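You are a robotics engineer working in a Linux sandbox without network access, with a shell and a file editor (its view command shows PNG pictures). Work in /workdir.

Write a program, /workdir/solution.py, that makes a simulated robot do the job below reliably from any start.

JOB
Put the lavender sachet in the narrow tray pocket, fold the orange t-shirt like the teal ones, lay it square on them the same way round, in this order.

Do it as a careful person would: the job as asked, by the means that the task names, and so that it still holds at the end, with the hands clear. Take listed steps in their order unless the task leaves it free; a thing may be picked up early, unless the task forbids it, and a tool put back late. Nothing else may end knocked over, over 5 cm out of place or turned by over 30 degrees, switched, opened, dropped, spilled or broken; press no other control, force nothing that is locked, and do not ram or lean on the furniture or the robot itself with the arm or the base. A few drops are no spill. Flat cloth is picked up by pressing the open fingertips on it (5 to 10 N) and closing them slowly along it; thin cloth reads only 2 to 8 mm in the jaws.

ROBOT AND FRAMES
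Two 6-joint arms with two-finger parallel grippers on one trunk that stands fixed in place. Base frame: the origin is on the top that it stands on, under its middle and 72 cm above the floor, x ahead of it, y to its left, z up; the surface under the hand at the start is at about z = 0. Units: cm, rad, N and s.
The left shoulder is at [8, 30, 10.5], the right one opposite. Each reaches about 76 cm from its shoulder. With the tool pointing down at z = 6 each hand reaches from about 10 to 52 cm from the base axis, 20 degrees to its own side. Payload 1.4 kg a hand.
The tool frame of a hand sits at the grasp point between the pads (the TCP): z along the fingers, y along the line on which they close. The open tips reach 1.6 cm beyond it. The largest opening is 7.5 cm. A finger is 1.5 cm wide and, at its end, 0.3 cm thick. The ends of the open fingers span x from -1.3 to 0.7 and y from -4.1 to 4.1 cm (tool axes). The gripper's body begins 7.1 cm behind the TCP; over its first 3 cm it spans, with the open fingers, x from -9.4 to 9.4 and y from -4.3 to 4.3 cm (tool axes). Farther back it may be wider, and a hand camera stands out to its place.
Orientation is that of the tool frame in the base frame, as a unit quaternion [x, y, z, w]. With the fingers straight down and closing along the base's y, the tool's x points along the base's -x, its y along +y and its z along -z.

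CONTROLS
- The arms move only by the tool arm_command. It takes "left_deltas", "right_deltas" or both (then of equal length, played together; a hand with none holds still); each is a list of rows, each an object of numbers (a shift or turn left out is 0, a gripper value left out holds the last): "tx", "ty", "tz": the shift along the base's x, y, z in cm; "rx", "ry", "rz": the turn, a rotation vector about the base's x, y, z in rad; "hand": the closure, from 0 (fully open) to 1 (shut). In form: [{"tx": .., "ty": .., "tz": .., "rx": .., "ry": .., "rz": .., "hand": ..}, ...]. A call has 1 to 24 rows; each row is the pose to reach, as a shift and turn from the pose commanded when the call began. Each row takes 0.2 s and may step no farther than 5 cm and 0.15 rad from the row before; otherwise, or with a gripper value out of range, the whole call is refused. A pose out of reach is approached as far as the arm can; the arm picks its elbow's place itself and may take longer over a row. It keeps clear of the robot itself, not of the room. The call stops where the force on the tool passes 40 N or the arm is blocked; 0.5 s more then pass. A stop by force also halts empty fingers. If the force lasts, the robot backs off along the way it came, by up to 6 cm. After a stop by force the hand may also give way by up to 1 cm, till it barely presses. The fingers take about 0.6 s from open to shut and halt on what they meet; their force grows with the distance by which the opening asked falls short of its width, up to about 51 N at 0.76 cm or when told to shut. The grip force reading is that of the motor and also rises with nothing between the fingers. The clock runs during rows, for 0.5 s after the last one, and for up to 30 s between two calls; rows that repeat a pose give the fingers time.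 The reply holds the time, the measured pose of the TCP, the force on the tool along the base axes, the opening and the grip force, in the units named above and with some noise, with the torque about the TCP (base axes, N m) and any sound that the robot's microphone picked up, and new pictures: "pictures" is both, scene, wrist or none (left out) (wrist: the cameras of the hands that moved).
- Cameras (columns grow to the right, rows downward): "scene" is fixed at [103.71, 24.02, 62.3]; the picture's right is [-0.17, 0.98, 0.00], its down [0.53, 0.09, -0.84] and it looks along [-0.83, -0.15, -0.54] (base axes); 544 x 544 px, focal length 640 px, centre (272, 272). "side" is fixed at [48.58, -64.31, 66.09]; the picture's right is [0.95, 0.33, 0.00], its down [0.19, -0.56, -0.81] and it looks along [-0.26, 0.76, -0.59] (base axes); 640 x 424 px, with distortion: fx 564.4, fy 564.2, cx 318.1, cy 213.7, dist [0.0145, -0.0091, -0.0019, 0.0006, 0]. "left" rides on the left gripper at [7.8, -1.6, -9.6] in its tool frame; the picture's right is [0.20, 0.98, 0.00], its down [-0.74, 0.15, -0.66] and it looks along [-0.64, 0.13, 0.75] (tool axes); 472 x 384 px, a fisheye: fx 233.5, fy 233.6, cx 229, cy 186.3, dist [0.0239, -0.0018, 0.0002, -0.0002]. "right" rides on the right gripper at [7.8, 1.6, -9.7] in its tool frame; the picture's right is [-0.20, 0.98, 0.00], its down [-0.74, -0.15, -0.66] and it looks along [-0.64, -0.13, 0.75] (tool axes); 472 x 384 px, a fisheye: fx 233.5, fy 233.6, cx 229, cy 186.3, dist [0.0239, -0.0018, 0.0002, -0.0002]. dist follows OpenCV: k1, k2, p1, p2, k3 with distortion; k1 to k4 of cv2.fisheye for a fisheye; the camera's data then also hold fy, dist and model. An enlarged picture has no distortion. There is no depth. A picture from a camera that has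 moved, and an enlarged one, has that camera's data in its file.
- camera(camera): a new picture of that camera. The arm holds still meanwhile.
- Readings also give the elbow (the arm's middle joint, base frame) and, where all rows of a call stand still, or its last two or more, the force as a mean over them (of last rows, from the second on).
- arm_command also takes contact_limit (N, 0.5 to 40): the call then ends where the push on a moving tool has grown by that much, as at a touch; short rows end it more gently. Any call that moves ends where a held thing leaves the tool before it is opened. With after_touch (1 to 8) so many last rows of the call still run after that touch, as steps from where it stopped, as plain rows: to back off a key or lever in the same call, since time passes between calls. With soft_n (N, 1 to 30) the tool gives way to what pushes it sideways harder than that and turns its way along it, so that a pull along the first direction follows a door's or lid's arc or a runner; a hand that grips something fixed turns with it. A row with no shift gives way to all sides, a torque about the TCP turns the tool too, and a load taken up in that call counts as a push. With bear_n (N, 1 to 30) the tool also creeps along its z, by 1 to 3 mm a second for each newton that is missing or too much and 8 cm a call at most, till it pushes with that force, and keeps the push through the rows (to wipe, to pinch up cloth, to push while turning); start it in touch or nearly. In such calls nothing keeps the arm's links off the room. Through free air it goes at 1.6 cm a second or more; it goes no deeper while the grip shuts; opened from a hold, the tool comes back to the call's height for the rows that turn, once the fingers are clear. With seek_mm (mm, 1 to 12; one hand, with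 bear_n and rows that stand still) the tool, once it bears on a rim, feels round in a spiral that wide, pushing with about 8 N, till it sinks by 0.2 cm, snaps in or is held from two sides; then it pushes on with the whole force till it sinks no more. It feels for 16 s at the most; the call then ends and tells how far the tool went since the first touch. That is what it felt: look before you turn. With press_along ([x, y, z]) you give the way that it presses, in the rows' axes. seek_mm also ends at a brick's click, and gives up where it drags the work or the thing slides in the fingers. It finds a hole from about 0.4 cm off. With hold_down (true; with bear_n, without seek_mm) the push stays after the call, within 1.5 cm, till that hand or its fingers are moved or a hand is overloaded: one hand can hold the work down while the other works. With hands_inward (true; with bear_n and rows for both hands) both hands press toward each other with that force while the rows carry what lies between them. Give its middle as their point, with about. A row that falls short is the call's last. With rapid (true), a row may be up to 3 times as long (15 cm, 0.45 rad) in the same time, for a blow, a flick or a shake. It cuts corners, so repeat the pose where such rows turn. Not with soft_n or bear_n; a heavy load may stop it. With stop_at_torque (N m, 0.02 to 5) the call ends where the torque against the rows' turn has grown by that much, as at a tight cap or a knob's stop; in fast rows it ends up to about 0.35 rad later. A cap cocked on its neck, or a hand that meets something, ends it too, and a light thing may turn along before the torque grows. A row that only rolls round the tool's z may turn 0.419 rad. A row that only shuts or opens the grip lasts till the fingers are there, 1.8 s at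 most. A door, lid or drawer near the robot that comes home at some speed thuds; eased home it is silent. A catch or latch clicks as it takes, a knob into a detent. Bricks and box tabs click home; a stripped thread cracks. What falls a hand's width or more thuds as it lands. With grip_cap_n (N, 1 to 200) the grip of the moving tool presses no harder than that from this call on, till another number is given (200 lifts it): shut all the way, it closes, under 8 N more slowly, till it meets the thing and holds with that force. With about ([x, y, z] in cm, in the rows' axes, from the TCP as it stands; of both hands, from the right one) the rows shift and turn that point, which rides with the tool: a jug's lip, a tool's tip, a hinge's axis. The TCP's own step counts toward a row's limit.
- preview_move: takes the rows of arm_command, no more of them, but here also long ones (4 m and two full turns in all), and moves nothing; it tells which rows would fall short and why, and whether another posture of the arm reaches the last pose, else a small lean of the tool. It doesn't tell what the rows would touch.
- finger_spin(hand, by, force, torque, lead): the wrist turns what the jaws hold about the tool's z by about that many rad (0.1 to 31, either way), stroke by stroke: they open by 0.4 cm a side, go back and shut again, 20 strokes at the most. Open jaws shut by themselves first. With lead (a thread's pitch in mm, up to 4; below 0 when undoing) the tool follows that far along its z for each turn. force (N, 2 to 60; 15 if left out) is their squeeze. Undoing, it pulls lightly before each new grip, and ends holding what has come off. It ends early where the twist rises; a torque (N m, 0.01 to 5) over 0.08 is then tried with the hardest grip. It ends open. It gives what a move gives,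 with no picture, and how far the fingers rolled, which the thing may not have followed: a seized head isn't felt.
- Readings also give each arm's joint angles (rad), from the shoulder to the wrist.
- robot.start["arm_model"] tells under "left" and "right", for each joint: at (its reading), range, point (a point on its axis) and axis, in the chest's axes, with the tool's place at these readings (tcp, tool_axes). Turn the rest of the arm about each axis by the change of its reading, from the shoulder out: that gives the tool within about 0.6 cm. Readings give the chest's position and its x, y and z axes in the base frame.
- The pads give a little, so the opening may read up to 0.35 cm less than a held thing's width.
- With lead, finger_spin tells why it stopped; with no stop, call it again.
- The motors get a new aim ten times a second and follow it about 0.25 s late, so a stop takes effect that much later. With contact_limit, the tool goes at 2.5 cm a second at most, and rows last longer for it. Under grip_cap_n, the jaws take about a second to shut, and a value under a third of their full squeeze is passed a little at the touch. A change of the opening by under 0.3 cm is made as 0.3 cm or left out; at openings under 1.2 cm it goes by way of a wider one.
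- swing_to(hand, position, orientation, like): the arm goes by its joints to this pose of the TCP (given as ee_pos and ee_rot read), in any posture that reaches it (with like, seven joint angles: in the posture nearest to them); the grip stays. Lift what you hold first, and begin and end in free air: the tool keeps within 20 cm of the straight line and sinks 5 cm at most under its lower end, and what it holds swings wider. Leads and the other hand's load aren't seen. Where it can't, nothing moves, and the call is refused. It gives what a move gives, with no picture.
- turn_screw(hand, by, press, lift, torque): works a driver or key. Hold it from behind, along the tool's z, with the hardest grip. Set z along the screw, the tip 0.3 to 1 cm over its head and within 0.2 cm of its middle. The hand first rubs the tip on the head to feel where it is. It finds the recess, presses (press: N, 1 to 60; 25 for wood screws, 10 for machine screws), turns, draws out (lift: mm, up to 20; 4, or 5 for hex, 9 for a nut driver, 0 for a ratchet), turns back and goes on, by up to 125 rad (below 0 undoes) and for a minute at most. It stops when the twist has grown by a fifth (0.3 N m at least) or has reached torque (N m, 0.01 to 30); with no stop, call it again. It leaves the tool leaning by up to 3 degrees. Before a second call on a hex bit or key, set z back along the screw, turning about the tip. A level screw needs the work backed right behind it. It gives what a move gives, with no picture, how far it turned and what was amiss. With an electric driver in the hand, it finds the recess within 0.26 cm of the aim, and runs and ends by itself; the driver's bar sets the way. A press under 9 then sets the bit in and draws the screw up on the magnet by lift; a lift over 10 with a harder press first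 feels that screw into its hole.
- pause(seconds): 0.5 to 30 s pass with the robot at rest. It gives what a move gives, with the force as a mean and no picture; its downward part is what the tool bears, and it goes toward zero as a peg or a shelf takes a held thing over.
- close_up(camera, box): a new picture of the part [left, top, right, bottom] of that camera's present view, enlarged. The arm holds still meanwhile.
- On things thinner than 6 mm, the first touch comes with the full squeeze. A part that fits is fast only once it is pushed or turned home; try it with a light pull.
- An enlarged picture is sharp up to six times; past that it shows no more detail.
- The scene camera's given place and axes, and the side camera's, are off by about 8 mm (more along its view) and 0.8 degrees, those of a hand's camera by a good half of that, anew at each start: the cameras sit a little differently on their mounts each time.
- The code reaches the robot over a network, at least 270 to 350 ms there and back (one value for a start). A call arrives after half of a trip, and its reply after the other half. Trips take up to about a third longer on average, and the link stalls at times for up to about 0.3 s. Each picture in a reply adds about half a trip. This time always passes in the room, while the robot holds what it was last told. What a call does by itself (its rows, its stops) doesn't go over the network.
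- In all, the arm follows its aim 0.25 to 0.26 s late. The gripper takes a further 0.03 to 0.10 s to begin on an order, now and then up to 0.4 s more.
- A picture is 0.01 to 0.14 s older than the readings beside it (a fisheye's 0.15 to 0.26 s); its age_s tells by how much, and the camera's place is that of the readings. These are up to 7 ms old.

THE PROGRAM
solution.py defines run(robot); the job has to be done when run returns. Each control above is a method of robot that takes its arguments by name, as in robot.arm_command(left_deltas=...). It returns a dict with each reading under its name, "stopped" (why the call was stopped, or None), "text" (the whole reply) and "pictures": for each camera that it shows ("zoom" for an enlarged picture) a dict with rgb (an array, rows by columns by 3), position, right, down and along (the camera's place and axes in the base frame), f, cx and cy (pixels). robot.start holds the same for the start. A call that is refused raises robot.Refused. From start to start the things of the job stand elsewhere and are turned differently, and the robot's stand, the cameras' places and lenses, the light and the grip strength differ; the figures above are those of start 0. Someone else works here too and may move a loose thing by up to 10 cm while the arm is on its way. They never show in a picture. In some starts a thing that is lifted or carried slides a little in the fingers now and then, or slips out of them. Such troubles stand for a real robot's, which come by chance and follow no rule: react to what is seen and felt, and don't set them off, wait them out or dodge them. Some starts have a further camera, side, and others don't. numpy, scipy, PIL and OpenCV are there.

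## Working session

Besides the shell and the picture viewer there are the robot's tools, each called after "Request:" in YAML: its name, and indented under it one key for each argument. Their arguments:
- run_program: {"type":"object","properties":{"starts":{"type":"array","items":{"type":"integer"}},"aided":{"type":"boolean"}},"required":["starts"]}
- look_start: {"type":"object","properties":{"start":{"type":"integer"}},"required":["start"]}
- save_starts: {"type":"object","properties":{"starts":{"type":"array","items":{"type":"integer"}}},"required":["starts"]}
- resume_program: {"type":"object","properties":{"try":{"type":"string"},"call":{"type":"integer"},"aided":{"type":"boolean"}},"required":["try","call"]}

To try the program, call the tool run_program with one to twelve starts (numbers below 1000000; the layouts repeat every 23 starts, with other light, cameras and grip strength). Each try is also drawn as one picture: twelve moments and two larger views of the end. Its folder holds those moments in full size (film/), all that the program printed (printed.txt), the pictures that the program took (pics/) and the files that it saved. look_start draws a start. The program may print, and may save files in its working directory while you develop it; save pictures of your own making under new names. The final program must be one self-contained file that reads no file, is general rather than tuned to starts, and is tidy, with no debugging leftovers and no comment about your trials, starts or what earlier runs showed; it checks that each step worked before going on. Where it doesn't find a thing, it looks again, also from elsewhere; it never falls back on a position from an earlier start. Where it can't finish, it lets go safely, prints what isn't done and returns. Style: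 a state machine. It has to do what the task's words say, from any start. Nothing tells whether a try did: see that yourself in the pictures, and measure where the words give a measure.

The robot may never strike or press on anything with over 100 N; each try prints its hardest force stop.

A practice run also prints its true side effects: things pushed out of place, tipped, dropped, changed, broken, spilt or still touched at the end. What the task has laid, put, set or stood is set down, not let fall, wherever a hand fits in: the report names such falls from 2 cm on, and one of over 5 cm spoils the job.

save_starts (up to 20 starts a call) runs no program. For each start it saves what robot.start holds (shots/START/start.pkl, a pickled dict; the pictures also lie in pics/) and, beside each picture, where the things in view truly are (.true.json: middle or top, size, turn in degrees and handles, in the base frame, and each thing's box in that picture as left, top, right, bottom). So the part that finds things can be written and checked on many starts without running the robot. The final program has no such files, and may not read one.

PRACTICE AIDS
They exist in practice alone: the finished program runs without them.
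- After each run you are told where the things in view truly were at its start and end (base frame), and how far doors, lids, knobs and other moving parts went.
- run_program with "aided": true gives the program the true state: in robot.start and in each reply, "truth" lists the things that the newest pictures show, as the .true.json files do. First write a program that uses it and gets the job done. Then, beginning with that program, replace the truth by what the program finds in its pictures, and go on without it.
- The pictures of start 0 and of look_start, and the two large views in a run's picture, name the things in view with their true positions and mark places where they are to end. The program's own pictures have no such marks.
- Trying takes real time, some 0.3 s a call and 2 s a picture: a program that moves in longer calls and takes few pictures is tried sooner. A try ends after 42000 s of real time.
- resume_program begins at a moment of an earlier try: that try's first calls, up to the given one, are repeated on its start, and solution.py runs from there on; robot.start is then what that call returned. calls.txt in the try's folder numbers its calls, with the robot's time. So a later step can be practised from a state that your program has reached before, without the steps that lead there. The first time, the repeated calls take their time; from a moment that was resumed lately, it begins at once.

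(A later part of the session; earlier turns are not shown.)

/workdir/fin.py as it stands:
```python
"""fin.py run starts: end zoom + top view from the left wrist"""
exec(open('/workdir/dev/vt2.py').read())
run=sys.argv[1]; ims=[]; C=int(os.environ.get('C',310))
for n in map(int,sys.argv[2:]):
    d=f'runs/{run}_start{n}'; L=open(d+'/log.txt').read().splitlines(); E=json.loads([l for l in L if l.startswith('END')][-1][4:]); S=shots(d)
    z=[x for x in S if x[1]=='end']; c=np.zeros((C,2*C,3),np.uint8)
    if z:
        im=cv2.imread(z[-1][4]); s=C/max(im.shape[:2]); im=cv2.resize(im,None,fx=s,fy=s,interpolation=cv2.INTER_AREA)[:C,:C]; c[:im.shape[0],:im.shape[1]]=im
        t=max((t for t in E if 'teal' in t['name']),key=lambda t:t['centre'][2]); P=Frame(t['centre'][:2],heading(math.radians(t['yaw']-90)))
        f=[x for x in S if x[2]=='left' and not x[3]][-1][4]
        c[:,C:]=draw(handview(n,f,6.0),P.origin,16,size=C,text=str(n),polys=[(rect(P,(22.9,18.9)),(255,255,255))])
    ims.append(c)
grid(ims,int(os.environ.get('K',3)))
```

```bash
cd /workdir; sed -n 1,420p src/d_job.py
```

```text
# ---------------------------------------------------------------- handling cloth

PILE, TRAY, POCKET_FLOOR = (22.9, 18.9, 4.8), (33.6, 24.0, 2.4), 0.6
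SHIRT_LENGTH, COLLAR = 42.8, 5.3
HOVER, THINNEST_HOLD, FIRM_HOLD, ALL_LAYERS = 4.8, 0.08, 0.13, 0.55
AHEAD = np.array([1.0, 0.0])

# Paths of a fold, as shares of its length and of its height.
ROUND = tuple(((1 - math.cos(a)) / 2, math.sin(a)) for a in np.arange(1, 7) * math.pi / 6)
PEAKED = ((0.07, 0.3), (0.27, 0.63), (0.5, 0.97), (0.6, 1.0), (0.75, 0.7), (0.9, 0.32), (1.0, 0.0))


def first_workable(plan, choices):
    """The first of several choices for which `plan` finds a way."""
    for choice in choices[:-1]:
        try:
            plan(choice)
            return choice
        except Trouble:
            continue
    return choices[-1]


class Grip:
    """A corner or edge of the shirt and the way to take it: the inner finger lands `bite` from it, along `inward`.

    While the jaws shut, the hand's dip grows by `rock`, which keeps the outer finger down at the cloth's edge.
    """

    def __init__(self, point, outward, inward, corner=False, offset=0.0, bite=3.3, opening=4.0, doubt=4.0, rock=0.0, **attitude):
        self.point, self.outward, self.inward = point, unit(outward), unit(inward)
        self.corner, self.offset, self.bite, self.opening, self.doubt, self.rock = corner, offset, bite, opening, doubt, rock
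        self.attitudes = attitudes(self.inward, **attitude)

    def inside(self, depth):
        return self.point + self.offset + depth * self.inward

    def middle(self):
        return self.inside(self.bite - self.opening / 2)

    def find(self, outline, reach):
        if self.corner:
            return outline.corner(self.outward, self.point, reach)
        return outline.edge(self.point, self.outward, reach)


class Handling:
    """Looking at the shirt, taking hold of it and letting it go."""

    def __init__(self, robot):
        self.arms = Arms(robot)
        self.eyes = Eyes(self.arms)
        self.lane, self.table, self.tray = 0.0, None, None

    def outline(self, *views):
        outline = Outline()
        for view in views:
            outline.add(view, self.table)
        return outline

    def parked(self, hand):
        p = [26, self.lane + SIDE[hand] * 26, 19]
        return To(p, tool(0.3 * azimuth(hand, p)))

    def park(self):
        """Takes the hands out of the fixed camera's view of the work."""
        step = {hand: self.parked(hand) for hand in HANDS}
        if any(norm(step[hand].p - self.arms.aim[hand][0]) > 0.1 for hand in HANDS):
            apart = self.shifted(HANDS, lambda hand: [9, 3 * SIDE[hand]], 2)
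            self.arms.move(*first_workable(self.arms.plan, [[step], [apart, step]]))

    def tour(self, z):
        """Views of the table from the hands, one place after another."""
        for hand, y in (('left', 40), ('left', 22), ('left', 4), ('right', -14), ('right', -32)):
            for x in (46, 32):
                self.arms.move({other: self.parked(other) for other in HANDS} | {hand: To([x, y, 15], tool(azimuth(hand, [x, y])), WIDE_OPEN)},
                               look=True)
                yield self.eyes.hand(hand, z)

    def search(self, name, find, z):
        """Looks with the hands for a thing that the fixed camera doesn't show."""
        found = next(filter(None, map(find, self.tour(z))), None)
        if found is None:
            raise Trouble(f'the {name} is not in sight')
        return found

    def scene_outline(self, z):
        """The outline in the fixed camera's picture, sharpened by an enlarged one."""
        outline = self.outline(self.eyes.scene(z))
        if outline.cloth.any():
            outline.add(self.eyes.scene(z, grown(outline.cloth, 6 * SCALE)), self.table)
        return outline

    def hand_view(self, hand, near, z, radius=9):
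        """The newest view from a hand; where glare hides the colours around `near`, an enlarged one of that part."""
        view, around = self.eyes.hand(hand, z), norm(GRID - near) < radius
        return view if view.glare(around) < 0.25 else self.eyes.hand(hand, z, around & view.seen)

    def overview(self, z=0.3):
        self.park()
        outline = self.scene_outline(z)
        if area(outline.cloth) < 100:
            outline = self.outline(*self.tour(z))
        if area(outline.cloth) < 100:
            raise Trouble('the shirt is not in sight')
        return outline

    def abreast(self, x, span, z, R=None, rows=1):
        """A step that holds the hands side by side over the lane."""
        places = {hand: [x, self.lane + SIDE[hand] * span / 2, z] for hand in HANDS}
        return {hand: To(p, R[hand] if R else tool(azimuth(hand, p)), rows=rows) for hand, p in places.items()}

    def shifted(self, hands, level, up, jaws=None, rows=1):
        """A step that shifts hands from where they are now; `level` gives each hand's shift along the table."""
        return {hand: To(off_base(hand, self.arms.aim[hand][0] + at(level(hand), up)), None, jaws, rows) for hand in hands}

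    def look_closely(self, hand, grip, z=0.2, farther=0.0):
        """Moves a grip to where the hand's camera sees it, if that is within its doubt or `farther` beyond."""
        reach, outline = grip.doubt + farther, self.outline(self.hand_view(hand, grip.point, z))
        found = grip.find(outline, reach + 1)
        if found is not None and norm(found - grip.point) < reach:
            grip.point = found
        return outline

    def keep_off_tray(self, grip, margin):
        """Shifts a grip whose outer finger would come within `margin` of the tray's wall."""
        finger = grip.inside(grip.bite - grip.opening)
        if self.tray.covers(finger, TRAY, margin):
            grip.offset = grip.offset - (self.tray.t(finger) + TRAY[1] / 2 + margin) * self.tray.across

    def pinch_attitudes(self, grips):
        return self.arms.choose({hand: ([at(grip.middle(), z) for z in (-0.5, HOVER)], *grip.attitudes) for hand, grip in grips.items()})

    def approach(self, step):
        """Comes down to a step from above, and takes pictures there."""
        self.arms.move({hand: to._replace(p=off_base(hand, to.p + 3 * UP)) for hand, to in step.items()}, step, look=True)

    def pinch(self, grips, press=0.7):
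        """Takes the grips, a dict by hand, pressing the open fingertips on the cloth and closing them along it.

        The hands' cameras correct the grips, and a hand that closes on nothing looks and tries again.
        """
        arms, R = self.arms, self.pinch_attitudes(grips)
        for hand, grip in grips.items():
            grip.inward = unit(R[hand][:2, 1] * np.sign(R[hand][:2, 1] @ grip.inward))
        empty = grips

        def step(z, opening=1.0, rows=1):
            return {hand: To(at(grip.middle(), z), lean(R[hand], grip.inward, -opening * grip.rock * (1 - attempt / 3)), opening * grip.opening, rows)
                    for hand, grip in empty.items()}

        for attempt in range(3):
            if attempt:
                arms.move(step(0.8, rows=4), step(HOVER), look=True)
            else:
                self.approach(step(HOVER))
            for hand, grip in empty.items():
                self.look_closely(hand, grip, farther=3.0 * attempt)
                self.keep_off_tray(grip, 0.9 + 0.8 * attempt)
            self.shut(step(2.2, rows=2), step(-press, rows=3), step(-press - 0.1), step(-press - 0.4 - 0.3 * attempt, 0, 5), step(-0.9, 0, 2))
            empty = {hand: grip for hand, grip in grips.items() if arms.width(hand) < FIRM_HOLD}
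            if not empty:
                return
        raise Trouble('the fingers close on nothing')

    def shut(self, *steps):
        """Plays steps that end with shut jaws; cloth that escapes a finger on the way doesn't end them."""
        try:
            self.arms.move(*steps)
        except Slipped:
            self.arms.move(steps[-1], steps[-1])

    def gather(self, grips):
        """Takes a stack of layers by its sides: the inner fingers hold it down and the outer ones push its edges up to them.

        Returns the outlines that the hands saw just before.
        """
        arms, R = self.arms, self.pinch_attitudes(grips)

        def step(closure, z, rows=1):
            poses = {}
            for hand, grip in grips.items():
                opening, leant = (1 - closure) * grip.opening, lean(R[hand], grip.inward, closure * grip.rock)
                to_inner = leant[:, 1] * np.sign(leant[:2, 1] @ grip.inward) * opening / 2
                middle = grip.inside(grip.bite - 0.8 * closure) - to_inner[:2]
                poses[hand] = To(at(middle, z + abs(to_inner[2])), leant, opening, rows)
            return poses

        self.approach(step(0, HOVER))
        outlines = [self.look_closely(hand, grip, 0.8) for hand, grip in grips.items()]
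        self.shut(step(0, 2.5, 2), step(0, -0.4, 3), step(0, -0.5), step(0.5, -0.5, 4), step(1, -0.3, 4), step(1, -0.2, 2))
        if min(map(arms.width, grips)) < ALL_LAYERS:
            raise Trouble('the fingers missed some layers of the folded shirt')
        return outlines

    def swing_over(self, landings, path, height, stride=3.0):
        """Carries the hands along a path to their landings, a dict of hand -> (position, orientation)."""
        steps = [{} for _ in path]
        for hand, (p, R) in landings.items():
            start, R_start = at(self.arms.aim[hand][0], 0.2), self.arms.aim[hand][1]
            for i, (share, rise) in enumerate(path):
                turned = turn((i + 1) / len(path) * turn_between(R_start, R))
                steps[i][hand] = To(start + share * (p - start) + rise * height * UP, turned @ R_start)
        self.carry(*steps, stride=stride)

    def carry(self, *steps, **options):
        """Moves with cloth in the hands, and checks that it stayed there."""
        holding = [hand for hand in HANDS if self.arms.jaws[hand] == 0]
        self.arms.move(*steps, **options)
        if any(self.arms.width(hand) < THINNEST_HOLD for hand in holding):
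            raise Slipped('the cloth has left the fingers')

    def let_go(self, wipes):
        """Opens the hands and draws each along its wipe, which rolls out the pinched tuft, then lifts them."""
        def step(share, up, rows):
            return self.shifted(wipes, lambda hand: share * wipes[hand], up, 2.8, rows)

        self.arms.move(step(0.4, 0.1, 3), step(1.0, 0.3, 2), step(1.25, 7.0, 2))


# ---------------------------------------------------------------- the job

Part = namedtuple('Part', 'stations held unfolded widest crease ahead bite z')


class Job(Handling):
    """The state machine. Each state looks, checks what came before, acts, and returns the next state."""

    MOST_VISITS, MOST_TROUBLES, MOST_SPREADS = 12, 4, 4
    PARTS = (Part((4, 7), 7, 15.0, 12.0, 8.2, -0.7, 2.5, 2.3), Part((27, 30, 33), 30, 18.7, 12.0, 8.15, 1.1, 2.8, 2.3))

    def __init__(self, robot):
        super().__init__(robot)
        self.pile = self.shirt = None
        self.table_edge, self.hem_width = 0.0, 16.5
        self.visits, self.troubles, self.folds = Counter(), Counter(), Counter()
        self.to_do = ['put the sachet in the pocket', 'fold the t-shirt', 'lay it on the pile']

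    def run(self):
        state = self.survey
        while state and self.visits[state] < self.MOST_VISITS and self.troubles[state] < self.MOST_TROUBLES:
            self.visits[state] += 1
            try:
                state = state()
            except Exception as trouble:
                print(f'{state.__name__}: {trouble}')
                self.troubles[state] += 1
                state = self.recover(state)
        self.release_all()
        print('Not done: ' + '; '.join(self.to_do) if self.to_do else 'Done.')

    def done(self, task):
        self.to_do = [other for other in self.to_do if task not in other]

    def recover(self, state):
        """Lets go, and goes back to the state that looks at how things lie now."""
        self.release_all()
        self.eyes.forget()
        return {self.spread_by_sleeves: self.take_first_sleeve, self.spread_by_hem: self.check_flat, self.check_flat: self.spread_by_hem,
                self.sight_shirt: self.fold_sides, self.fold_in_half: self.check_fold, self.stack: self.check_fold}.get(state, state)

    def release_all(self):
        """Sets down what the hands hold and takes them out of the way; one of these steps failing doesn't stop the others."""
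        for step in (self.set_down, self.open_hands, self.lift_hands, self.park):
            try:
                step()
            except Trouble as trouble:
                print(f'letting go: {trouble}')

    def set_down(self):
        arms = self.arms
        raised = [hand for hand in HANDS if arms.jaws[hand] == 0 and arms.aim[hand][0][2] > 3.5]
        if raised:
            too_near_tray = max(arms.aim[hand][0][1] for hand in raised) - self.lane - 14
            if too_near_tray > 0 and self.table is not None:
                arms.move(self.shifted(raised, lambda hand: np.zeros(2), 3), self.shifted(raised, lambda hand: [0, -too_near_tray], 3))
            arms.move({hand: To(at(arms.aim[hand][0], 2 + arms.space.height(arms.aim[hand][0][:2]))) for hand in raised})

    def open_hands(self):
        shut = [hand for hand in HANDS if self.arms.jaws[hand] < 2.5]
        if shut:
            self.arms.move({hand: To(jaws=self.arms.width(hand) + 2.8, rows=3) for hand in shut}, grip_cap_n=200)

    def lift_hands(self):
        low = [hand for hand in HANDS if self.arms.aim[hand][0][2] < 8]
        if low:
            self.arms.move(self.shifted(low, lambda hand: np.zeros(2), 7))

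    # ---- the pile and the sachet

    def survey(self):
        self.find_pile()
        self.find_pocket()
        self.lane = min(np.clip(self.beside_pile(36), -14, 3), self.beside_pile(33))
        return self.stow_sachet

    def beside_pile(self, by):
        return self.pile.point(-8)[1] - by

    def find_pile(self):
        """Finds the pile and the way it is turned with the fixed camera, then its exact place with the left hand's camera."""
        self.park()
        seen = self.eyes.scene(3.8).pile()
        self.set_pile(Frame(seen.point(-1.5), seen.along) if seen else self.search('teal pile', View.pile, 3.8))
        for _ in range(2):
            self.arms.move({'left': To(at(self.pile.point(-5), 9), tool(angle(self.pile.along)), WIDE_OPEN)}, look=True)
            close, tips = self.eyes.hand('left', 3.8).pile(), self.arms.pose('left')[0][:2]
            if close is None:
                raise Trouble("the teal pile doesn't show from close by")
            before, under_tips = self.pile, Frame(tips, self.pile.along)
            self.set_pile(Frame(under_tips.point(0.6 - close.s(tips), -0.3 - close.t(tips)), before.along))
            if norm(before.origin - self.pile.origin) < 2.5:
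                break
        if seen:
            self.eyes.calibrate(seen.point(-1.5), self.pile.origin, 3.8)

    def set_pile(self, pile):
        """Takes the frame at the pile's far edge; the tray and its pocket lie around it."""
        self.pile = pile
        middle, self.tray = (Frame(pile.point(ahead - PILE[0] / 2), pile.along) for ahead in (0.0, 3.2))
        self.pocket = Frame(pile.point(4.95), pile.along)
        self.arms.space.blocks, self.arms.space.wall = [(self.tray, TRAY), (middle, PILE)], self.tray.origin[1] + 26

    def find_pocket(self):
        """Looks down into the pocket, with the hand turned as it will be with the sachet."""
        place = self.pocket.origin
        self.arms.move({'left': To(at(place, 9), tool(self.sachet_yaw(place, self.pocket.across)), WIDE_OPEN)},
                       {'left': To(at(place, 6), rows=2)}, look=True)
        self.pocket = self.eyes.hand('left', TRAY[2]).pocket(self.pocket) or self.pocket

    def find_sachet(self):
        self.park()
        return self.eyes.scene(1.3).sachet() or self.search('sachet', View.sachet, 1.3)

    @staticmethod
    def sachet_yaw(xy, along):
        """The yaw at which the left hand closes across a sachet lying at xy."""
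        return angle(along * np.sign(along @ heading(azimuth('left', xy) - 0.3)))

    def line_up(self, sachet):
        """Brings the left hand over the sachet, turned to close across it, and follows it if it lies elsewhere by now."""
        for _ in range(4):
            aimed, hover = sachet, 5.4 + self.arms.space.height(sachet.origin)
            self.arms.move({'left': To(at(aimed.origin, hover + 3), tool(self.sachet_yaw(aimed.origin, aimed.along)), WIDE_OPEN)},
                           {'left': To(at(aimed.origin, hover), rows=2)}, look=True)
            sachet = self.eyes.hand('left', 1.4).sachet()
            if sachet is None:
                break
            if norm(sachet.origin - aimed.origin) < 1.4 and abs(sachet.along @ aimed.across) < 0.3:
                return sachet
        raise Trouble('the sachet is no longer where it was seen')

    def stow_sachet(self):
        arms, seen = self.arms, self.find_sachet()
        sachet = self.line_up(seen)
        if self.in_pocket(sachet):
            return self.sachet_stowed()
        if norm(sachet.origin - seen.origin) < 2.5:
            self.eyes.calibrate(seen.origin, sachet.origin, 1.3, weight=0.5)
        arms.move({'left': To(at(sachet.origin, arms.aim['left'][0][2] - 1), rows=2)}, {'left': To(at(sachet.origin, 0.7), rows=5)})
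        arms.move({'left': To(jaws=0)}, grip_cap_n=12)
        width = arms.width('left')
        if not 1.7 < width < 4.7:
            arms.move({'left': To(jaws=WIDE_OPEN, rows=3)}, {'left': To(at(sachet.origin, 9))})
            raise Trouble('the fingers missed the sachet')
        gripped_at, final_yaw = np.clip(arms.pose('left')[0][2], 0.7, 1.5), self.sachet_yaw(self.pocket.origin, self.pocket.across)
        place, gate, high = self.pocket.origin, self.pocket.point(1.5, -11), gripped_at + 3.7
        arms.move({'left': To(at(sachet.origin, high), rows=2)}, {'left': To(at(gate, high), tool((angle(-arms.aim['left'][1][:, 0]) + final_yaw) / 2))},
                  {'left': To(at(place, high), tool(final_yaw))}, stride=3.0)
        # A hand that stops too high has met a wall of the pocket.
        for shift in (0.0, 0.7, -0.7, 1.4, -1.4, 0.0):
            place = self.pocket.point(shift)
            arms.move({'left': To(at(arms.aim['left'][0], high), rows=2)}, {'left': To(at(place, high), rows=2)},
                      {'left': To(at(place, 1.3), rows=5)}, {'left': To()})
            if arms.pose('left')[0][2] < max(gripped_at + POCKET_FLOOR, 1.7) + 0.55:
                break
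        arms.move({'left': To(jaws=min(width + 1.3, 4.9), rows=3)}, {'left': To(at(place, 6.5), rows=4)}, {'left': To(jaws=WIDE_OPEN, rows=2)},
                  grip_cap_n=200, look=True)
        return self.check_sachet

    def in_pocket(self, sachet):
        return sachet is not None and self.pocket.covers(sachet.origin, (4.0, 16)) and abs(sachet.along @ self.pocket.along) < 0.45

    def check_sachet(self):
        return self.sachet_stowed() if self.in_pocket(self.eyes.hand('left', 1.7).sachet()) else self.stow_sachet

    def sachet_stowed(self):
        self.done('sachet')
        self.park()
        self.find_table()
        return self.take_first_sleeve

    # ---- spreading the shirt

    def find_table(self):
        self.table_edge = self.eyes.scene(0.0).table_edge(self.lane) + 0.4
        x, beside_tray = GRID[..., 0], -self.tray.t(GRID)
        self.table = (9 < x) & (x < self.table_edge - 1.2) & (13 < beside_tray) & (beside_tray < 80)

    def take_first_sleeve(self):
        """Lifts the sleeve that sticks out of the heap toward the tray, which draws the other one out."""
        outline, outward = self.overview(), heading(1.9)
        corner = outline.corner(outward, outline.middle(), 25)
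        if corner is None:
            raise Trouble('no sleeve shows')
        inward = unit(self.overview(4.0).middle() - corner) - outward
        self.pinch({'left': Grip(corner, heading(2.05), inward, corner=True, bite=3.5, doubt=6.0, turned=[-1])})
        y = np.clip(corner[1] + 21, self.lane + 14, self.lane + 22)
        self.carry(self.shifted(['left'], lambda hand: np.zeros(2), 5.4, rows=2), {'left': To([32, y - 5, 16.5], tool(-0.6))},
                   {'left': To([33, y, 28.5], tool(-0.5))})
        return self.spread_by_sleeves

    def spread_by_sleeves(self):
        """Hangs the shirt between its sleeves and lays it down, the hem toward the robot."""
        around = self.arms.aim['left'][0][:2] - [3, 24]
        corner = self.scene_outline(0.3).corner(heading(-1.9), around, 11)
        if corner is None:
            raise Trouble("the second sleeve doesn't show")
```

```bash
cd /workdir; sed -n 420,720p src/d_job.py
```

```text
            raise Trouble("the second sleeve doesn't show")
        self.pinch({'right': Grip(corner, heading(-2.2), heading(0.8), corner=True, bite=3.4, turned=[1])})
        far = min(55, self.table_edge - 3.5)
        self.carry(self.shifted(['right'], lambda hand: np.zeros(2), 5.4, rows=2),
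                   self.abreast(28, 34, 30.5), self.abreast(24, 41, 38.5, rows=4))
        self.carry(self.abreast(30, 41, 27.5), self.abreast(far - 12, 41, 12.5), self.abreast(far, 41, 2.0))
        self.let_go({hand: np.zeros(2) for hand in HANDS})
        return self.spread_by_hem

    @staticmethod
    def near_corners(outline):
        """The two corners of the shirt that are nearest the robot, and the frame between them."""
        frame = Frame(outline.middle(), AHEAD)
        for _ in range(2):
            corners = {hand: outline.corner(unit(SIDE[hand] * frame.across - 1.2 * frame.along), frame.origin, 40) for hand in HANDS}
            if any(corner is None for corner in corners.values()) or norm(corners['left'] - corners['right']) < 9:
                raise Trouble("the hem's corners don't show")
            frame = Frame((corners['left'] + corners['right']) / 2, left_of(corners['right'] - corners['left']))
        return corners, frame

    @staticmethod
    def far_end(outline, frame):
        if not outline.cloth.any():
            raise Trouble("the collar doesn't show")
        return Frame(frame.point(frame.s(GRID[largest(outline.cloth)]).max() - 1), frame.along)

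    def shows_collar(self, outline, frame):
        return outline.seen[self.far_end(outline, frame).covers(GRID, (3.5, 15))].all()

    def view_of_collar(self, far_end):
        hand = 'left' if self.lane > 0 else 'right'
        self.arms.move({OTHER[hand]: self.parked(OTHER[hand]), hand: To(at(far_end.origin, 6), tool(angle(far_end.along)), WIDE_OPEN)}, look=True)
        return self.hand_view(hand, far_end.origin, 0.3)

    def collar_points(self, outline, frame):
        """The two points of the collar, which reach farthest along the frame. A hand looks if they may be out of sight."""
        if not self.shows_collar(outline, frame):
            outline.add(self.view_of_collar(self.far_end(outline, frame)), self.table)
        points = {hand: outline.corner(frame.along, self.far_end(outline, frame).point(0, SIDE[hand] * COLLAR), 4.5) for hand in HANDS}
        if any(point is None for point in points.values()):
            raise Trouble("the collar doesn't show")
        return points

    def measure(self, outline):
        """Sets the spread shirt's frame, from the middle of its hem toward its collar, and tells whether it lies flat."""
        _, hem = self.near_corners(outline)
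        sides = [[outline.edge(hem.point(s, SIDE[hand] * 15), SIDE[hand] * hem.across, 6) for hand in HANDS] for s in range(6, 21, 3)]
        sides = np.array([pair for pair in sides if all(edge is not None for edge in pair)])
        if len(sides) < 2:
            raise Trouble("the shirt's sides don't show")
        waist, width = sides.mean((0, 1)), np.median(norm(sides[:, 0] - sides[:, 1]))
        collar = self.collar_points(outline, Frame(waist, hem.along))
        neck, spread = (collar['left'] + collar['right']) / 2, collar['left'] - collar['right']
        axis = Frame(waist, neck - waist)
        middle = axis.point(axis.s(hem.origin))
        edge = outline.edge(middle, -axis.along, half=6)
        self.shirt = Frame(middle if edge is None else edge, axis.along)
        return width > 27.5 and self.shirt.s(neck) > 39.0 and abs(spread @ axis.along) < 2.6

    def spread_by_hem(self):
        """Hangs the shirt by the corners of its hem and draws it over the table's edge onto the table, the collar last."""
        corners, hem = self.near_corners(self.overview())
        grips = first_workable(self.pinch_attitudes, [
            {hand: Grip(corners[hand], SIDE[hand] * hem.across - hem.along, 0.5 * hem.along - SIDE[hand] * hem.across,
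                        corner=True, offset=up * hem.along, doubt=6.0, turned=[SIDE[hand]]) for hand in HANDS} for up in (0.7, 2.0, 3.3, 4.6)])
        self.pinch(grips)
        for hand in HANDS:
            self.eyes.calibrate(corners[hand], grips[hand].point, 0.3)
        self.lane = min(np.clip(-9, self.beside_pile(34), self.beside_pile(32.2)), 3)
        up, span = grips['right'].offset @ hem.along - 0.7, 26.5
        last = self.table_edge - SHIRT_LENGTH
        near = max(np.clip(last - 1.7, 13.5, 17.0), min(clear_of_base(self.lane - 8, 12.5) + 5.6, last + 0.7), clear_of_base(self.lane - span / 2, 12.0)) + up
        ends = self.abreast(near, span, 1.4)
        R = self.arms.choose({hand: ([np.array(ends[hand].p)], *attitudes(0.2 * AHEAD - [0, SIDE[hand]], turned=[SIDE[hand]], firm=0.3))
                              for hand in HANDS})

        def beyond_edge(by, z, rows=1):
            reach = min(farthest_x(hand, self.lane + SIDE[hand] * span / 2, z - up) for hand in HANDS)
            return self.abreast(min(self.table_edge + by, reach), span, z - up, rows=rows)

        self.carry(self.shifted(HANDS, lambda hand: 2 * hem.along, 6.4, rows=2), beyond_edge(-18, 28.5), beyond_edge(-1, 46),
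                   beyond_edge(3.5, 44, 2), beyond_edge(4.5, 41.5, 2))
        self.carry(beyond_edge(0, 38.5, 2), self.abreast(near + 19, span, 17.3),
                   self.abreast(near + 6, span, 5.0, R), self.abreast(near, span, 1.4, R, rows=3))
        self.let_go({hand: np.zeros(2) for hand in HANDS})
        return self.check_flat

    def check_flat(self):
        flat = self.measure(self.overview())
        return self.sight_shirt if flat or self.visits[self.spread_by_hem] >= self.MOST_SPREADS else self.spread_by_hem

    def sight_shirt(self):
        """Lets the hands find the hem's corners and the collar's points, which sets the fixed camera right for the folding."""
        outline, shirt = self.overview(), self.shirt
        corners = self.near_corners(self.overview(0.8))[0]
        places = {hand: off_base(hand, at(corners[hand] + 2 * shirt.along, 5.5)) for hand in HANDS}
        self.approach({hand: To(p, tool(azimuth(hand, p) + 0.9 * SIDE[hand]), WIDE_OPEN) for hand, p in places.items()})
        for hand, seen in corners.items():
            found = self.outline(self.hand_view(hand, seen, 0.8)).corner(unit(SIDE[hand] * shirt.across - 1.2 * shirt.along), seen, 6)
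            if found is not None:
                self.eyes.calibrate(seen, found, 0.8, weight=4.0)
                corners[hand] = found
        if self.shows_collar(outline, shirt):
            seen = self.collar_points(outline, shirt)
            found = self.collar_points(self.outline(self.view_of_collar(self.far_end(outline, shirt))), shirt)
            for hand in HANDS:
                if abs((found[hand] - corners[hand]) @ shirt.along - SHIRT_LENGTH) < 3.0:
                    self.eyes.calibrate(seen[hand], found[hand], 0.3, weight=1.5)
        self.measure(self.overview())
        return self.fold_sides

    # ---- folding

    def half_width(self, outline, hand, stations):
        """How far the shirt reaches out on a hand's side, at most, at these distances from the hem."""
        outward = SIDE[hand] * self.shirt.across
        edges = [outline.edge(self.shirt.point(s) + 15 * outward, outward, reach=11) for s in stations]
        return max((SIDE[hand] * self.shirt.t(edge) for edge in edges if edge is not None), default=None)

    def fold_sides(self):
        """Folds in the next part of a side that still reaches out too far."""
        outline = self.overview(0.8)
        for hand in HANDS:
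            for part in self.PARTS:
                reach = self.half_width(outline, hand, part.stations)
                if (reach or part.unfolded * (not self.folds[hand, part])) > part.widest and self.folds[hand, part] < 2:
                    self.folds[hand, part] += 1
                    self.fold_part(hand, part, reach or part.unfolded)
                    return self.fold_sides
        return self.fold_in_half

    def fold_part(self, hand, part, reach):
        shirt, outward = self.shirt, SIDE[hand] * self.shirt.across
        grip = Grip(shirt.point(part.held) + reach * outward, outward, -outward, bite=part.bite, opening=part.bite + 0.8)
        self.pinch({hand: grip})
        held = grip.inside(grip.bite)
        crease = part.crease - 0.4 * np.clip(part.unfolded - 1.2 - reach, 0, 2.5)
        landing = held - 2 * max((held - shirt.origin) @ outward - crease, 1.5) * outward + part.ahead * shirt.along
        height = max(3.2, 0.36 * norm(landing - grip.middle()))
        self.swing_over({hand: (at(landing, part.z), lean(self.arms.aim[hand][1], outward, 0.45))}, ROUND, height)
        self.let_go({hand: -2.5 * outward})

    OVERHANG, HELD, RELEASE, LEAN, PATH, ARC, PITCH, OUT = 7.8, 2.8, 2.0, 0.1, PEAKED, 19.0, 0.6, 0.55

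    def hem_middle(self, outline):
        """The middle of the hem, now that the sides are folded in; also notes how wide it is."""
        shirt, middle = self.shirt, self.shirt.origin
        sides = [outline.edge(shirt.point(4.5, SIDE[hand] * 8), SIDE[hand] * shirt.across, half=2.5) for hand in HANDS]
        if all(side is not None for side in sides):
            middle, self.hem_width = shirt.point(0, shirt.t(np.mean(sides, 0))), np.clip(norm(sides[0] - sides[1]), 15, 17.5)
        edge = outline.edge(middle, -shirt.along, half=5)
        return middle if edge is None else edge

    def shoulders(self, outline, collar):
        """For each hand the place on the shoulder's edge that lies just within the side's crease."""
        shirt, points = self.shirt, {}
        for hand, point in collar.items():
            outward = SIDE[hand] * shirt.across
            side = outline.edge(point + 3.2 * outward - 3.5 * shirt.along, outward, 4.5, 1.0)
            beside = 1.5 if side is None else np.clip((side - point) @ outward - 0.8, 0.0, 3.0)
            points[hand] = point + beside * outward - (0.6 + 0.55 * beside) * shirt.along
        return points

    def draw_out(self, collar):
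        """Draws the shirt, held at its shoulders, away from the robot: this straightens it and makes room behind its hem.

        `collar` tells how far along the shirt's frame the collar would lie by the hands' places. Returns the frame at the hem.
        """
        shirt, hem = self.shirt, collar - SHIRT_LENGTH
        within_reach = min(farthest_x(hand, p[1], 3) - 9 - p[0] for hand, (p, _) in self.arms.aim.items())
        by = max(min(22 - shirt.point(hem)[0], within_reach), 2.0)
        self.carry(self.shifted(HANDS, lambda hand: 0.3 * by * shirt.along, 2.5), self.shifted(HANDS, lambda hand: by * shirt.along, 3.5), stride=2.5)
        return Frame(shirt.point(hem + by), shirt.along)

    def fold_in_half(self):
        """Takes the shoulders, with the flaps on them, and lays the collar just beyond the hem."""
        hem, outline = self.hem_middle(self.overview(1.0)), self.overview(0.5)
        collar = self.collar_points(outline, self.shirt)
        neck = (collar['left'] + collar['right']) / 2
        shirt = self.shirt = Frame(hem, neck - hem)
        shoulders, back, outward = self.shoulders(outline, collar), -shirt.along, {hand: SIDE[hand] * shirt.across for hand in HANDS}
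        grips = first_workable(self.pinch_attitudes, [
            {hand: Grip(shoulders[hand], shirt.along, back - 0.55 * outward[hand], offset=deeper * back, opening=4.6, doubt=2.5,
                        rock=0.8 * dip, dip=dip, tilt=0.4, turned=[SIDE[hand]]) for hand in HANDS}
            for dip, deeper in ((0.3, 0), (0.15, 0), (0.15, 1), (0.05, 1), (0.05, 2), (0.05, 3))])
        self.pinch(grips, press=1.3)
        below_neck = {hand: shirt.s(neck) - shirt.s(shoulders[hand]) + shirt.s(grip.point) - shirt.s(grip.inside(grip.bite))
                      for hand, grip in grips.items()}
        shirt = self.shirt = self.draw_out(np.mean([shirt.s(grips[hand].middle()) + below_neck[hand] for hand in HANDS]))
        landings = {hand: at(shirt.point(below_neck[hand] - self.OVERHANG, shirt.t(grips[hand].middle()) + 0.25 * SIDE[hand]), 3.0) for hand in HANDS}

        def landing_attitudes(wipes):
            return self.arms.choose({hand: ([p, p + at(2.6 * wipes[hand], 0.6), p + at(2 * shirt.along, 4)],
                                            *attitudes(wipes[hand], 0.4, -0.2, True, [SIDE[hand]])) for hand, p in landings.items()})

        def step(along_wipe, up):
            return self.shifted(HANDS, lambda hand: along_wipe * wipes[hand], up, 3.4, 3)

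        wipes = first_workable(landing_attitudes, [{hand: size * unit(back + out * outward[hand]) for hand in HANDS}
                                                   for size in (1.0, 0.4) for out in (self.OUT, -0.2, -0.6)])
        R = landing_attitudes(wipes)
        self.swing_over({hand: (landings[hand], R[hand]) for hand in HANDS}, self.PATH, self.ARC, stride=3.5)
        self.arms.move(step(0.8, 0.1), step(2.6, 0.6), step(3.0, 7.5))
        return self.check_fold

    @staticmethod
    def extents(frame, points):
        """The near, far, right and left bounds of points in a frame."""
        if not len(points):
            raise Trouble("the folded shirt doesn't show")
        return (*np.percentile(frame.s(points), [0.5, 99]), *np.percentile(frame.t(points), [0.7, 99.3]))

    def squared(self, frame, points):
        """The frame, turned a little so that its box around the points is smallest."""
        def turned(by):
            return Frame(frame.origin, heading(angle(frame.along) + by))

        def cost(by):
            return math.log(np.prod([np.ptp(np.percentile(v, [2, 98])) for v in (turned(by).s(points), turned(by).t(points))])) + 0.6 * by ** 2

        return turned(min(np.arange(-0.25, 0.251, 0.01), key=cost))

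    def check_fold(self):
        """Turns the shirt's frame square to the folded shirt, and shifts it if the hem can't be where it was left."""
        self.packet = GRID[largest(self.overview(1.3).cloth)]
        near, far, right, left = self.extents(self.shirt, self.packet)
        if far - near > 36:
            return self.fold_in_half
        if not 17 < far - near < 28:
            raise Trouble('the shirt is not folded in half')
        shirt = self.squared(self.shirt, self.packet)
        _, far, right, left = self.extents(shirt, self.packet)
        self.shirt = Frame(shirt.point(np.clip(0, far - 21, far - 16), np.clip(0, (right + left) / 2 - 1.5, (right + left) / 2 + 1.5)), shirt.along)
        self.done('fold')
        return self.stack

    # ---- onto the pile

    def side_grip(self, hand, held, side, inner):
        """The grip on a side of the folded shirt that lands the inner finger at `inner` from its axis, well within the lowest layer."""
        outward, bite = SIDE[hand] * self.shirt.across, np.clip(side - inner, 4.0, 6.6)
        return Grip(self.shirt.point(held) + side * outward, outward, -outward, offset=-max(side - inner - bite, 0) * outward, bite=bite,
                    opening=min(bite + 1.4, WIDE_OPEN), doubt=1.5, rock=0.25, dip=0.2, loose=True, turned=[SIDE[hand]], firm=2.0)

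    def stack(self):
        """Lifts the folded shirt by the sides of its open end, lays it on the pile, the fold first, and draws it square."""
        self.find_pile()
        arms, shirt = self.arms, self.shirt
        near, far, right, left = self.extents(shirt, self.packet)
        held = np.clip(near + 8.0, self.HELD, self.HELD + 1.5) + 1.2 * self.troubles[self.stack]
        sides = self.extents(shirt, self.packet[abs(shirt.s(self.packet) - held) < 1.5])[:1:-1]
        inner = self.hem_width / 2 - 4.6 - 0.4 * self.troubles[self.stack]
        grips = {hand: self.side_grip(hand, held, abs(t), inner) for hand, t in zip(HANDS, sides)}
        close_views = [shirt.s(GRID[largest(outline.cloth)]) for outline in self.gather(grips) if area(outline.cloth) > 100]
        near = np.mean([near] + [np.clip(np.percentile(s, 0.3), near - 2, near + 2) for s in close_views])
        fingers = [grip.inside(grip.bite) for grip in grips.values()]
        start, half_span = Frame(np.mean(fingers, 0), shirt.along), norm(fingers[0] - fingers[1]) / 2 + 1.1
        end = Frame(self.pile.point(held + 0.5 - (near + far + PILE[0]) / 2, -(right + left + sum(sides)) / 4),
                    heading(angle(self.pile.along) - 0.02 - 0.0022 * self.pile.origin[1]))
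        hang, top = far - held, PILE[2]
        R_start = {hand: lean(arms.aim[hand][1], grip.inward, self.LEAN) for hand, grip in grips.items()}

        def step(frame, s, z, rows=1, pitch=0.0):
            turned = turn(at(pitch * frame.across, 0)) @ turn([0, 0, angle(frame.along) - angle(start.along)])
            places = {hand: frame.point(s, SIDE[hand] * half_span) for hand in HANDS}
            return {hand: To(at(xy, z + droop(hand, xy)), turned @ R_start[hand], rows=rows) for hand, xy in places.items()}

        self.carry(step(start, 0.7, 4, 3), step(start, 0.3 * hang, 0.65 * hang), stride=3.0)
        self.carry(step(start, hang - 5, top + hang + 1.2), step(end, hang - 4.5, top + hang + 1.2), stride=3.2)
        self.carry(step(end, hang - 4.5, top + hang - 0.3, 2), step(end, hang - 5.5, top + 0.7 * hang), step(end, 5, top + 6.3, 1, self.PITCH),
                   step(end, 2.4, top + 4, 2, self.PITCH), step(end, 0, top + self.RELEASE, 5, 0.35), stride=2.8)

        def withdrawn(share, up, rows):
            return self.shifted(HANDS, lambda hand: SIDE[hand] * share * (grips[hand].bite + 0.5) * end.across, up, 3.0, rows)

        arms.move(withdrawn(0.25, 0.6, 4), withdrawn(1.0, 2.2, 4), withdrawn(1.15, 8, 2))
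        return self.check_stack

    def check_stack(self):
        """Compares the shirt's edges with the pile's."""
        self.park()
        middle = Frame(self.pile.point(-PILE[0] / 2), self.pile.along)
        view = self.eyes.scene(PILE[2] + 1, Frame(middle.point(0, -5), middle.along).covers(GRID, PILE, 10.0))
        cloth = view.shirt(self.table | middle.covers(GRID, PILE, 2.0))
        if cloth is not None and area(cloth) > 200:
            off = np.subtract(self.extents(middle, GRID[cloth]), np.outer(PILE[:2], [-0.5, 0.5]).ravel())
            if abs(off).max() < 3.0:
                self.done('pile')
        return None


def run(robot):
    Job(robot).run()
```

```bash
cd /workdir; cat src/b_arms.py; cat dev/v031.py; cat build.sh
```

```text
# ---------------------------------------------------------------- motion

# One hand's goal in a step: what is None stays as it is, and the step takes at least `rows` rows.
To = namedtuple('To', 'p R jaws rows', defaults=(None, None, None, 1))
WIDE_OPEN, STRIDE, MOST_ROWS = 7.5, 4.7, 24


class Arms:
    """Moves the fingertips along straight lines, turning the hands where they must to stay clear."""

    def __init__(self, robot):
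        self.robot, self.reading, self.space = robot, dict(robot.start, pictures=dict(robot.start['pictures'])), Space()
        self.aim = {hand: self.pose(hand) for hand in HANDS}
        self.jaws = {hand: self.width(hand) for hand in HANDS}

    def pose(self, hand):
        R = Rotation.from_quat(self.reading[hand + '_ee_rot']).as_matrix()
        return np.array(self.reading[hand + '_ee_pos'], float) + TIP * R[:, 2], R

    def width(self, hand):
        return self.reading[hand + '_grip_width']

    def choose(self, wishes):
        resting = [spheres(hand, *self.aim[hand]) for hand in HANDS if hand not in wishes]
        return self.space.choose(wishes, *resting)

    def move(self, *steps, stride=STRIDE, look=False, **options):
        """Plays steps, each a dict of hand -> To; with `look`, the hands come to rest and take pictures."""
        rows = self.plan(steps, stride)
        if look:
            rows = {hand: poses + poses[-1:] * 2 for hand, poses in rows.items()}
        done, count = 0, max(map(len, rows.values()))
        while done < count:
            part = {hand: poses[done:done + MOST_ROWS] for hand, poses in rows.items()}
            try:
                self.send(part, options | ({'pictures': 'wrist'} if look and done + MOST_ROWS >= count else {}))
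                done += MOST_ROWS
            except Interrupted:
                distances = sum(norm(np.array([row[0] for row in poses]) - self.aim[hand][0]) for hand, poses in part.items())
                done += max(distances.argmin(), 1)

    def plan(self, steps, stride=STRIDE):
        hands = [hand for hand in HANDS if any(hand in step for step in steps)]
        rows = {hand: [(*self.aim[hand], self.jaws[hand])] for hand in hands}
        for step in steps:
            start = {hand: To(*rows[hand][-1]) for hand in hands}
            goal = {hand: To(*(a if b is None else b for a, b in zip(start[hand], step.get(hand, To())))) for hand in hands}
            ends = {hand: (np.array([goal[hand].p], float), np.array([goal[hand].R])) for hand in hands}
            self.make_feasible(ends, 0.02)
            shift = {hand: ends[hand][0][0] - start[hand].p for hand in hands}
            spin = {hand: turn_between(start[hand].R, ends[hand][1][0]) for hand in hands}
            n = math.ceil(max(max(goal[hand].rows, norm(shift[hand]) / stride, norm(spin[hand]) / 0.14) for hand in hands))
            f = np.arange(1, n + 1)[:, None] / n
            line = {hand: (start[hand].p + f * shift[hand], turn(f * spin[hand]) @ start[hand].R) for hand in hands}
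            self.make_feasible(line, 0.0)
            for hand in hands:
                rows[hand] += zip(*line[hand], start[hand].jaws + f[:, 0] * (goal[hand].jaws - start[hand].jaws))
        return self.subdivided(rows)

    def make_feasible(self, poses, margin):
        """Turns the hands in rows of poses as far as needed; the arm that reaches less far gives way."""
        order = sorted(poses, key=lambda hand: -norm(poses[hand][0][-1, :2] - BASE[hand]))
        second = OTHER[order[0]]
        other = spheres(second, *poses.get(second, self.aim[second]))
        if second in poses:
            other[:, SHOULDER.stop - 1:, 2] = 1000.0
        for hand in order:
            ps, Rs = poses[hand]
            for i in np.nonzero(~self.space.allows(hand, ps, Rs, margin, other))[0]:
                Rs[i] = self.space.fit(hand, ps[i], Rs[i], margin, other[i] if other.ndim == 3 else other)
            other = spheres(hand, ps, Rs)

    @staticmethod
    def subdivided(rows):
        """Splits rows that turn farther than the robot accepts."""
        out = {hand: [] for hand in rows}
        for i in range(1, max(map(len, rows.values()))):
            spin = {hand: turn_between(poses[i - 1][1], poses[i][1]) for hand, poses in rows.items()}
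            n = max(1, *(math.ceil(norm(v) / 0.148) for v in spin.values()))
            for hand, poses in rows.items():
                (p0, R0, jaws0), (p1, _, jaws1) = poses[i - 1:i + 1]
                for f in np.arange(1, n + 1) / n:
                    out[hand].append((p0 + f * (p1 - p0), turn(f * spin[hand]) @ R0, jaws0 + f * (jaws1 - jaws0)))
        return out

    def send(self, rows, options):
        deltas = {}
        for hand, poses in rows.items():
            p0, R0 = self.aim[hand]
            values = [(*(p - p0 - TIP * (R - R0)[:, 2]), *turn_between(R0, R), np.clip(1 - jaws / WIDE_OPEN, 0, 1))
                      for p, R, jaws in poses]
            deltas[hand + '_deltas'] = [dict(zip(('tx', 'ty', 'tz', 'rx', 'ry', 'rz', 'hand'), map(float, v))) for v in values]
        try:
            reply = self.robot.arm_command(**deltas, **options)
            fault = reply['stopped'] or ('a hand fell short' if 'out of reach' in reply['text'] else None)
        except self.robot.Refused as refusal:
            reply, fault = self.robot.pause(seconds=0.5), str(refusal)
        self.reading.update(reply, pictures=dict(reply.get('pictures') or {}))
        for hand, poses in rows.items():
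            if fault:
                gripping = self.jaws[hand] == poses[-1][2] == 0 or self.width(hand) < 1.2
                self.aim[hand], self.jaws[hand] = self.pose(hand), 0.0 if gripping else self.width(hand)
            else:
                self.aim[hand], self.jaws[hand] = poses[-1][:2], poses[-1][2]
        if fault:
            raise (Slipped if 'left the tool' in fault else Interrupted if 'broke the call off' in fault else Trouble)(fault)

ORDER = [0, 3, 4, 5, 6, 8, 10, 11, 12, 14, 17, 20]
FLAT = ((0.07, 0.38), (0.25, 0.73), (0.45, 1.0), (0.65, 1.0), (0.8, 0.9), (0.92, 0.45), (1.0, 0.0))
def variants(job, n):
    v = ORDER.index(n % 23) if n % 23 in ORDER else n
    job.PATH, job.ARC = ((PEAKED, 19.0), (FLAT, 15.0))[v % 2]
    job.OUT = (0.55, 0.15)[v // 2 % 2]
    log('VARIANT out', job.OUT, 'arc', job.ARC)
def around(job, far): return [at(job.shirt.point(s, t), z) for s in (-8, far) for t in (-12, 12) for z in (0, 8)]
_swing = Handling.swing_over
def swing_over(self, landings, *a, **k):
    if len(landings) == 2: film(self, 'drawn', around(self, 44), self.eyes.fixed)
    _swing(self, landings, *a, **k)
    if len(landings) == 2:
        log('  LAND', *(f'{h[0]} {r1(self.arms.aim[h][0])} {att(self.arms.aim[h][1])}' for h in HANDS)); film(self, 'landed', around(self, 22), self.eyes.fixed)
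Handling.swing_over = swing_over

_draw = Job.draw_out
def draw_out(self, collar):
    before = self.shirt; f = _draw(self, collar)
    log('  DRAW by', r1(before.s(f.origin) - collar + SHIRT_LENGTH), 'hem', r1(f.origin), *(f'{h[0]} {r1(self.arms.aim[h][0])} {att(self.arms.aim[h][1])}' for h in HANDS)); return f
Job.draw_out = draw_out

_off = Handling.keep_off_tray
def keep_off_tray(self, grip, margin):
    o = grip.offset; _off(self, grip, margin)
    if norm(np.atleast_1d(grip.offset - o)) > 0: log('  OFFTRAY', r1(grip.offset - o))
Handling.keep_off_tray = keep_off_tray

_check_stack = Job.check_stack
def check_stack(self):
    DEV['tag'] = 'end'; _check_stack(self); DEV['tag'] = None
    self.arms.move({'left': To(at(self.pile.point(-11.5, 1), 20), tool(angle(self.pile.along) - 1.5), WIDE_OPEN)}, look=True)
    t, s, t0 = true('teal'), true('orange'), DEV['teal0']; f = Frame(t['centre'][:2], heading(math.radians(t['yaw'] - 90))); q = np.array(s['corners'] + [s['neck']])[:, :2]
    log('RESULT end', 's', r1(f.s(q)), 't', r1(f.t(q)), 'top', s['top_z'], 'teal', r1(np.array(t['centre']) - t0['centre'])[:2], round(t['yaw'] - t0['yaw']))
Job.check_stack = check_stack
DEV['retrace'] = ('check_stack',)
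LIMIT = 360
#!/bin/bash
# build.sh [extra dev files]: no arguments = the final program
cd /workdir && cat src/a_kin.py src/b_arms.py src/c_see.py src/d_job.py "$@" > solution.py
```

```bash
cd /workdir; python hs2.py 031 2>&1 | tail -30; ls runs | tail -14; C=250 python fin.py 031 322 325 326 327 328 330 332 333 334 336 339 342 | tail -20
```

```text
031_start322  drawn near -1.6 hem -0.3 neck 39.7 | land -3.7 hem -0.9 neck -5.3 far 14.4 n2f 19.7 | rel hem -0.9 neck -4.9 far 14.9 n2f 19.8 w 18.8/12.6 top4.1 out 0.55 arc 19.0
031_start326  drawn near -2.6 hem -1.6 neck 39.6 | land -3.5 hem -1.9 neck -3.9 far 15.1 n2f 19.0 | rel hem -1.7 neck -5.3 far 15.3 n2f 20.6 w 16.3/13.7 top5.5 out 0.15 arc 19.0
031_start327  drawn near -2.3 hem -0.9 neck 39.5 | land -3.3 hem -0.9 neck -3.4 far 15.1 n2f 18.6 | rel hem -0.8 neck -5.6 far 15.2 n2f 20.7 w 17.3/15.7 top4.7 out 0.15 arc 15.0
031_start328  drawn near -1.5 hem -0.7 neck 40.3 | land -3.6 hem -0.6 neck -4.5 far 15.4 n2f 19.9 | rel hem -0.6 neck -4.5 far 15.5 n2f 20.0 w 17.4/13.8 top5.3 out 0.55 arc 19.0
031_start330  drawn near -2.2 hem -1.6 neck 39.8 | land -3.2 hem -1.6 neck -3.7 far 15.7 n2f 19.4 | rel hem -1.5 neck -4.7 far 16.1 n2f 20.8 w 18.0/16.1 top4.4 out 0.55 arc 15.0
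031_start332  drawn near -2.5 hem -1.5 neck 39.6 | land -3.3 hem -1.8 neck -2.9 far 15.3 n2f 18.2 | rel hem -1.8 neck -4.6 far 15.4 n2f 20.1 w 17.6/15.6 top5.3 out 0.15 arc 19.0
031_start333  drawn near -2.4 hem -0.3 neck 39.3 | land -3.2 hem -0.3 neck -3.5 far 15.7 n2f 19.2 | rel hem -0.3 neck -5.2 far 15.8 n2f 21.0 w 19.4/15.2 top4.7 out 0.15 arc 15.0
031_start334  drawn near -2.5 hem -0.9 neck 39.4 | land -3.4 hem -1.1 neck -3.2 far 16.0 n2f 19.2 | rel hem -1.0 neck -4.4 far 16.0 n2f 20.4 w 19.6/15.5 top3.9 out 0.55 arc 19.0
031_start336  drawn near -2.3 hem -1.5 neck 39.6 | land -3.6 hem -1.9 neck -3.7 far 15.3 n2f 19.0 | rel hem -1.8 neck -4.1 far 15.5 n2f 19.6 w 18.2/17.7 top5.0 out 0.55 arc 15.0
031_start339  drawn near -3.4 hem -2.0 neck 39.2 | land -3.6 hem -2.2 neck -4.2 far 14.8 n2f 19.0 | rel hem -2.1 neck -4.5 far 15.3 n2f 19.8 w 18.0/16.4 top4.6 out 0.15 arc 19.0
031_start342  drawn near -2.4 hem -1.3 neck 39.4 | land -3.1 hem -1.4 neck -2.2 far 15.7 n2f 17.9 | rel hem -1.4 neck -5.1 far 15.9 n2f 20.9 w 20.7/14.6 top3.8 out 0.15 arc 15.0
030_start320
030_start321
031_start322
031_start325
031_start326
031_start327
031_start328
031_start330
031_start332
031_start333
031_start334
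031_start336
031_start339
031_start342
```

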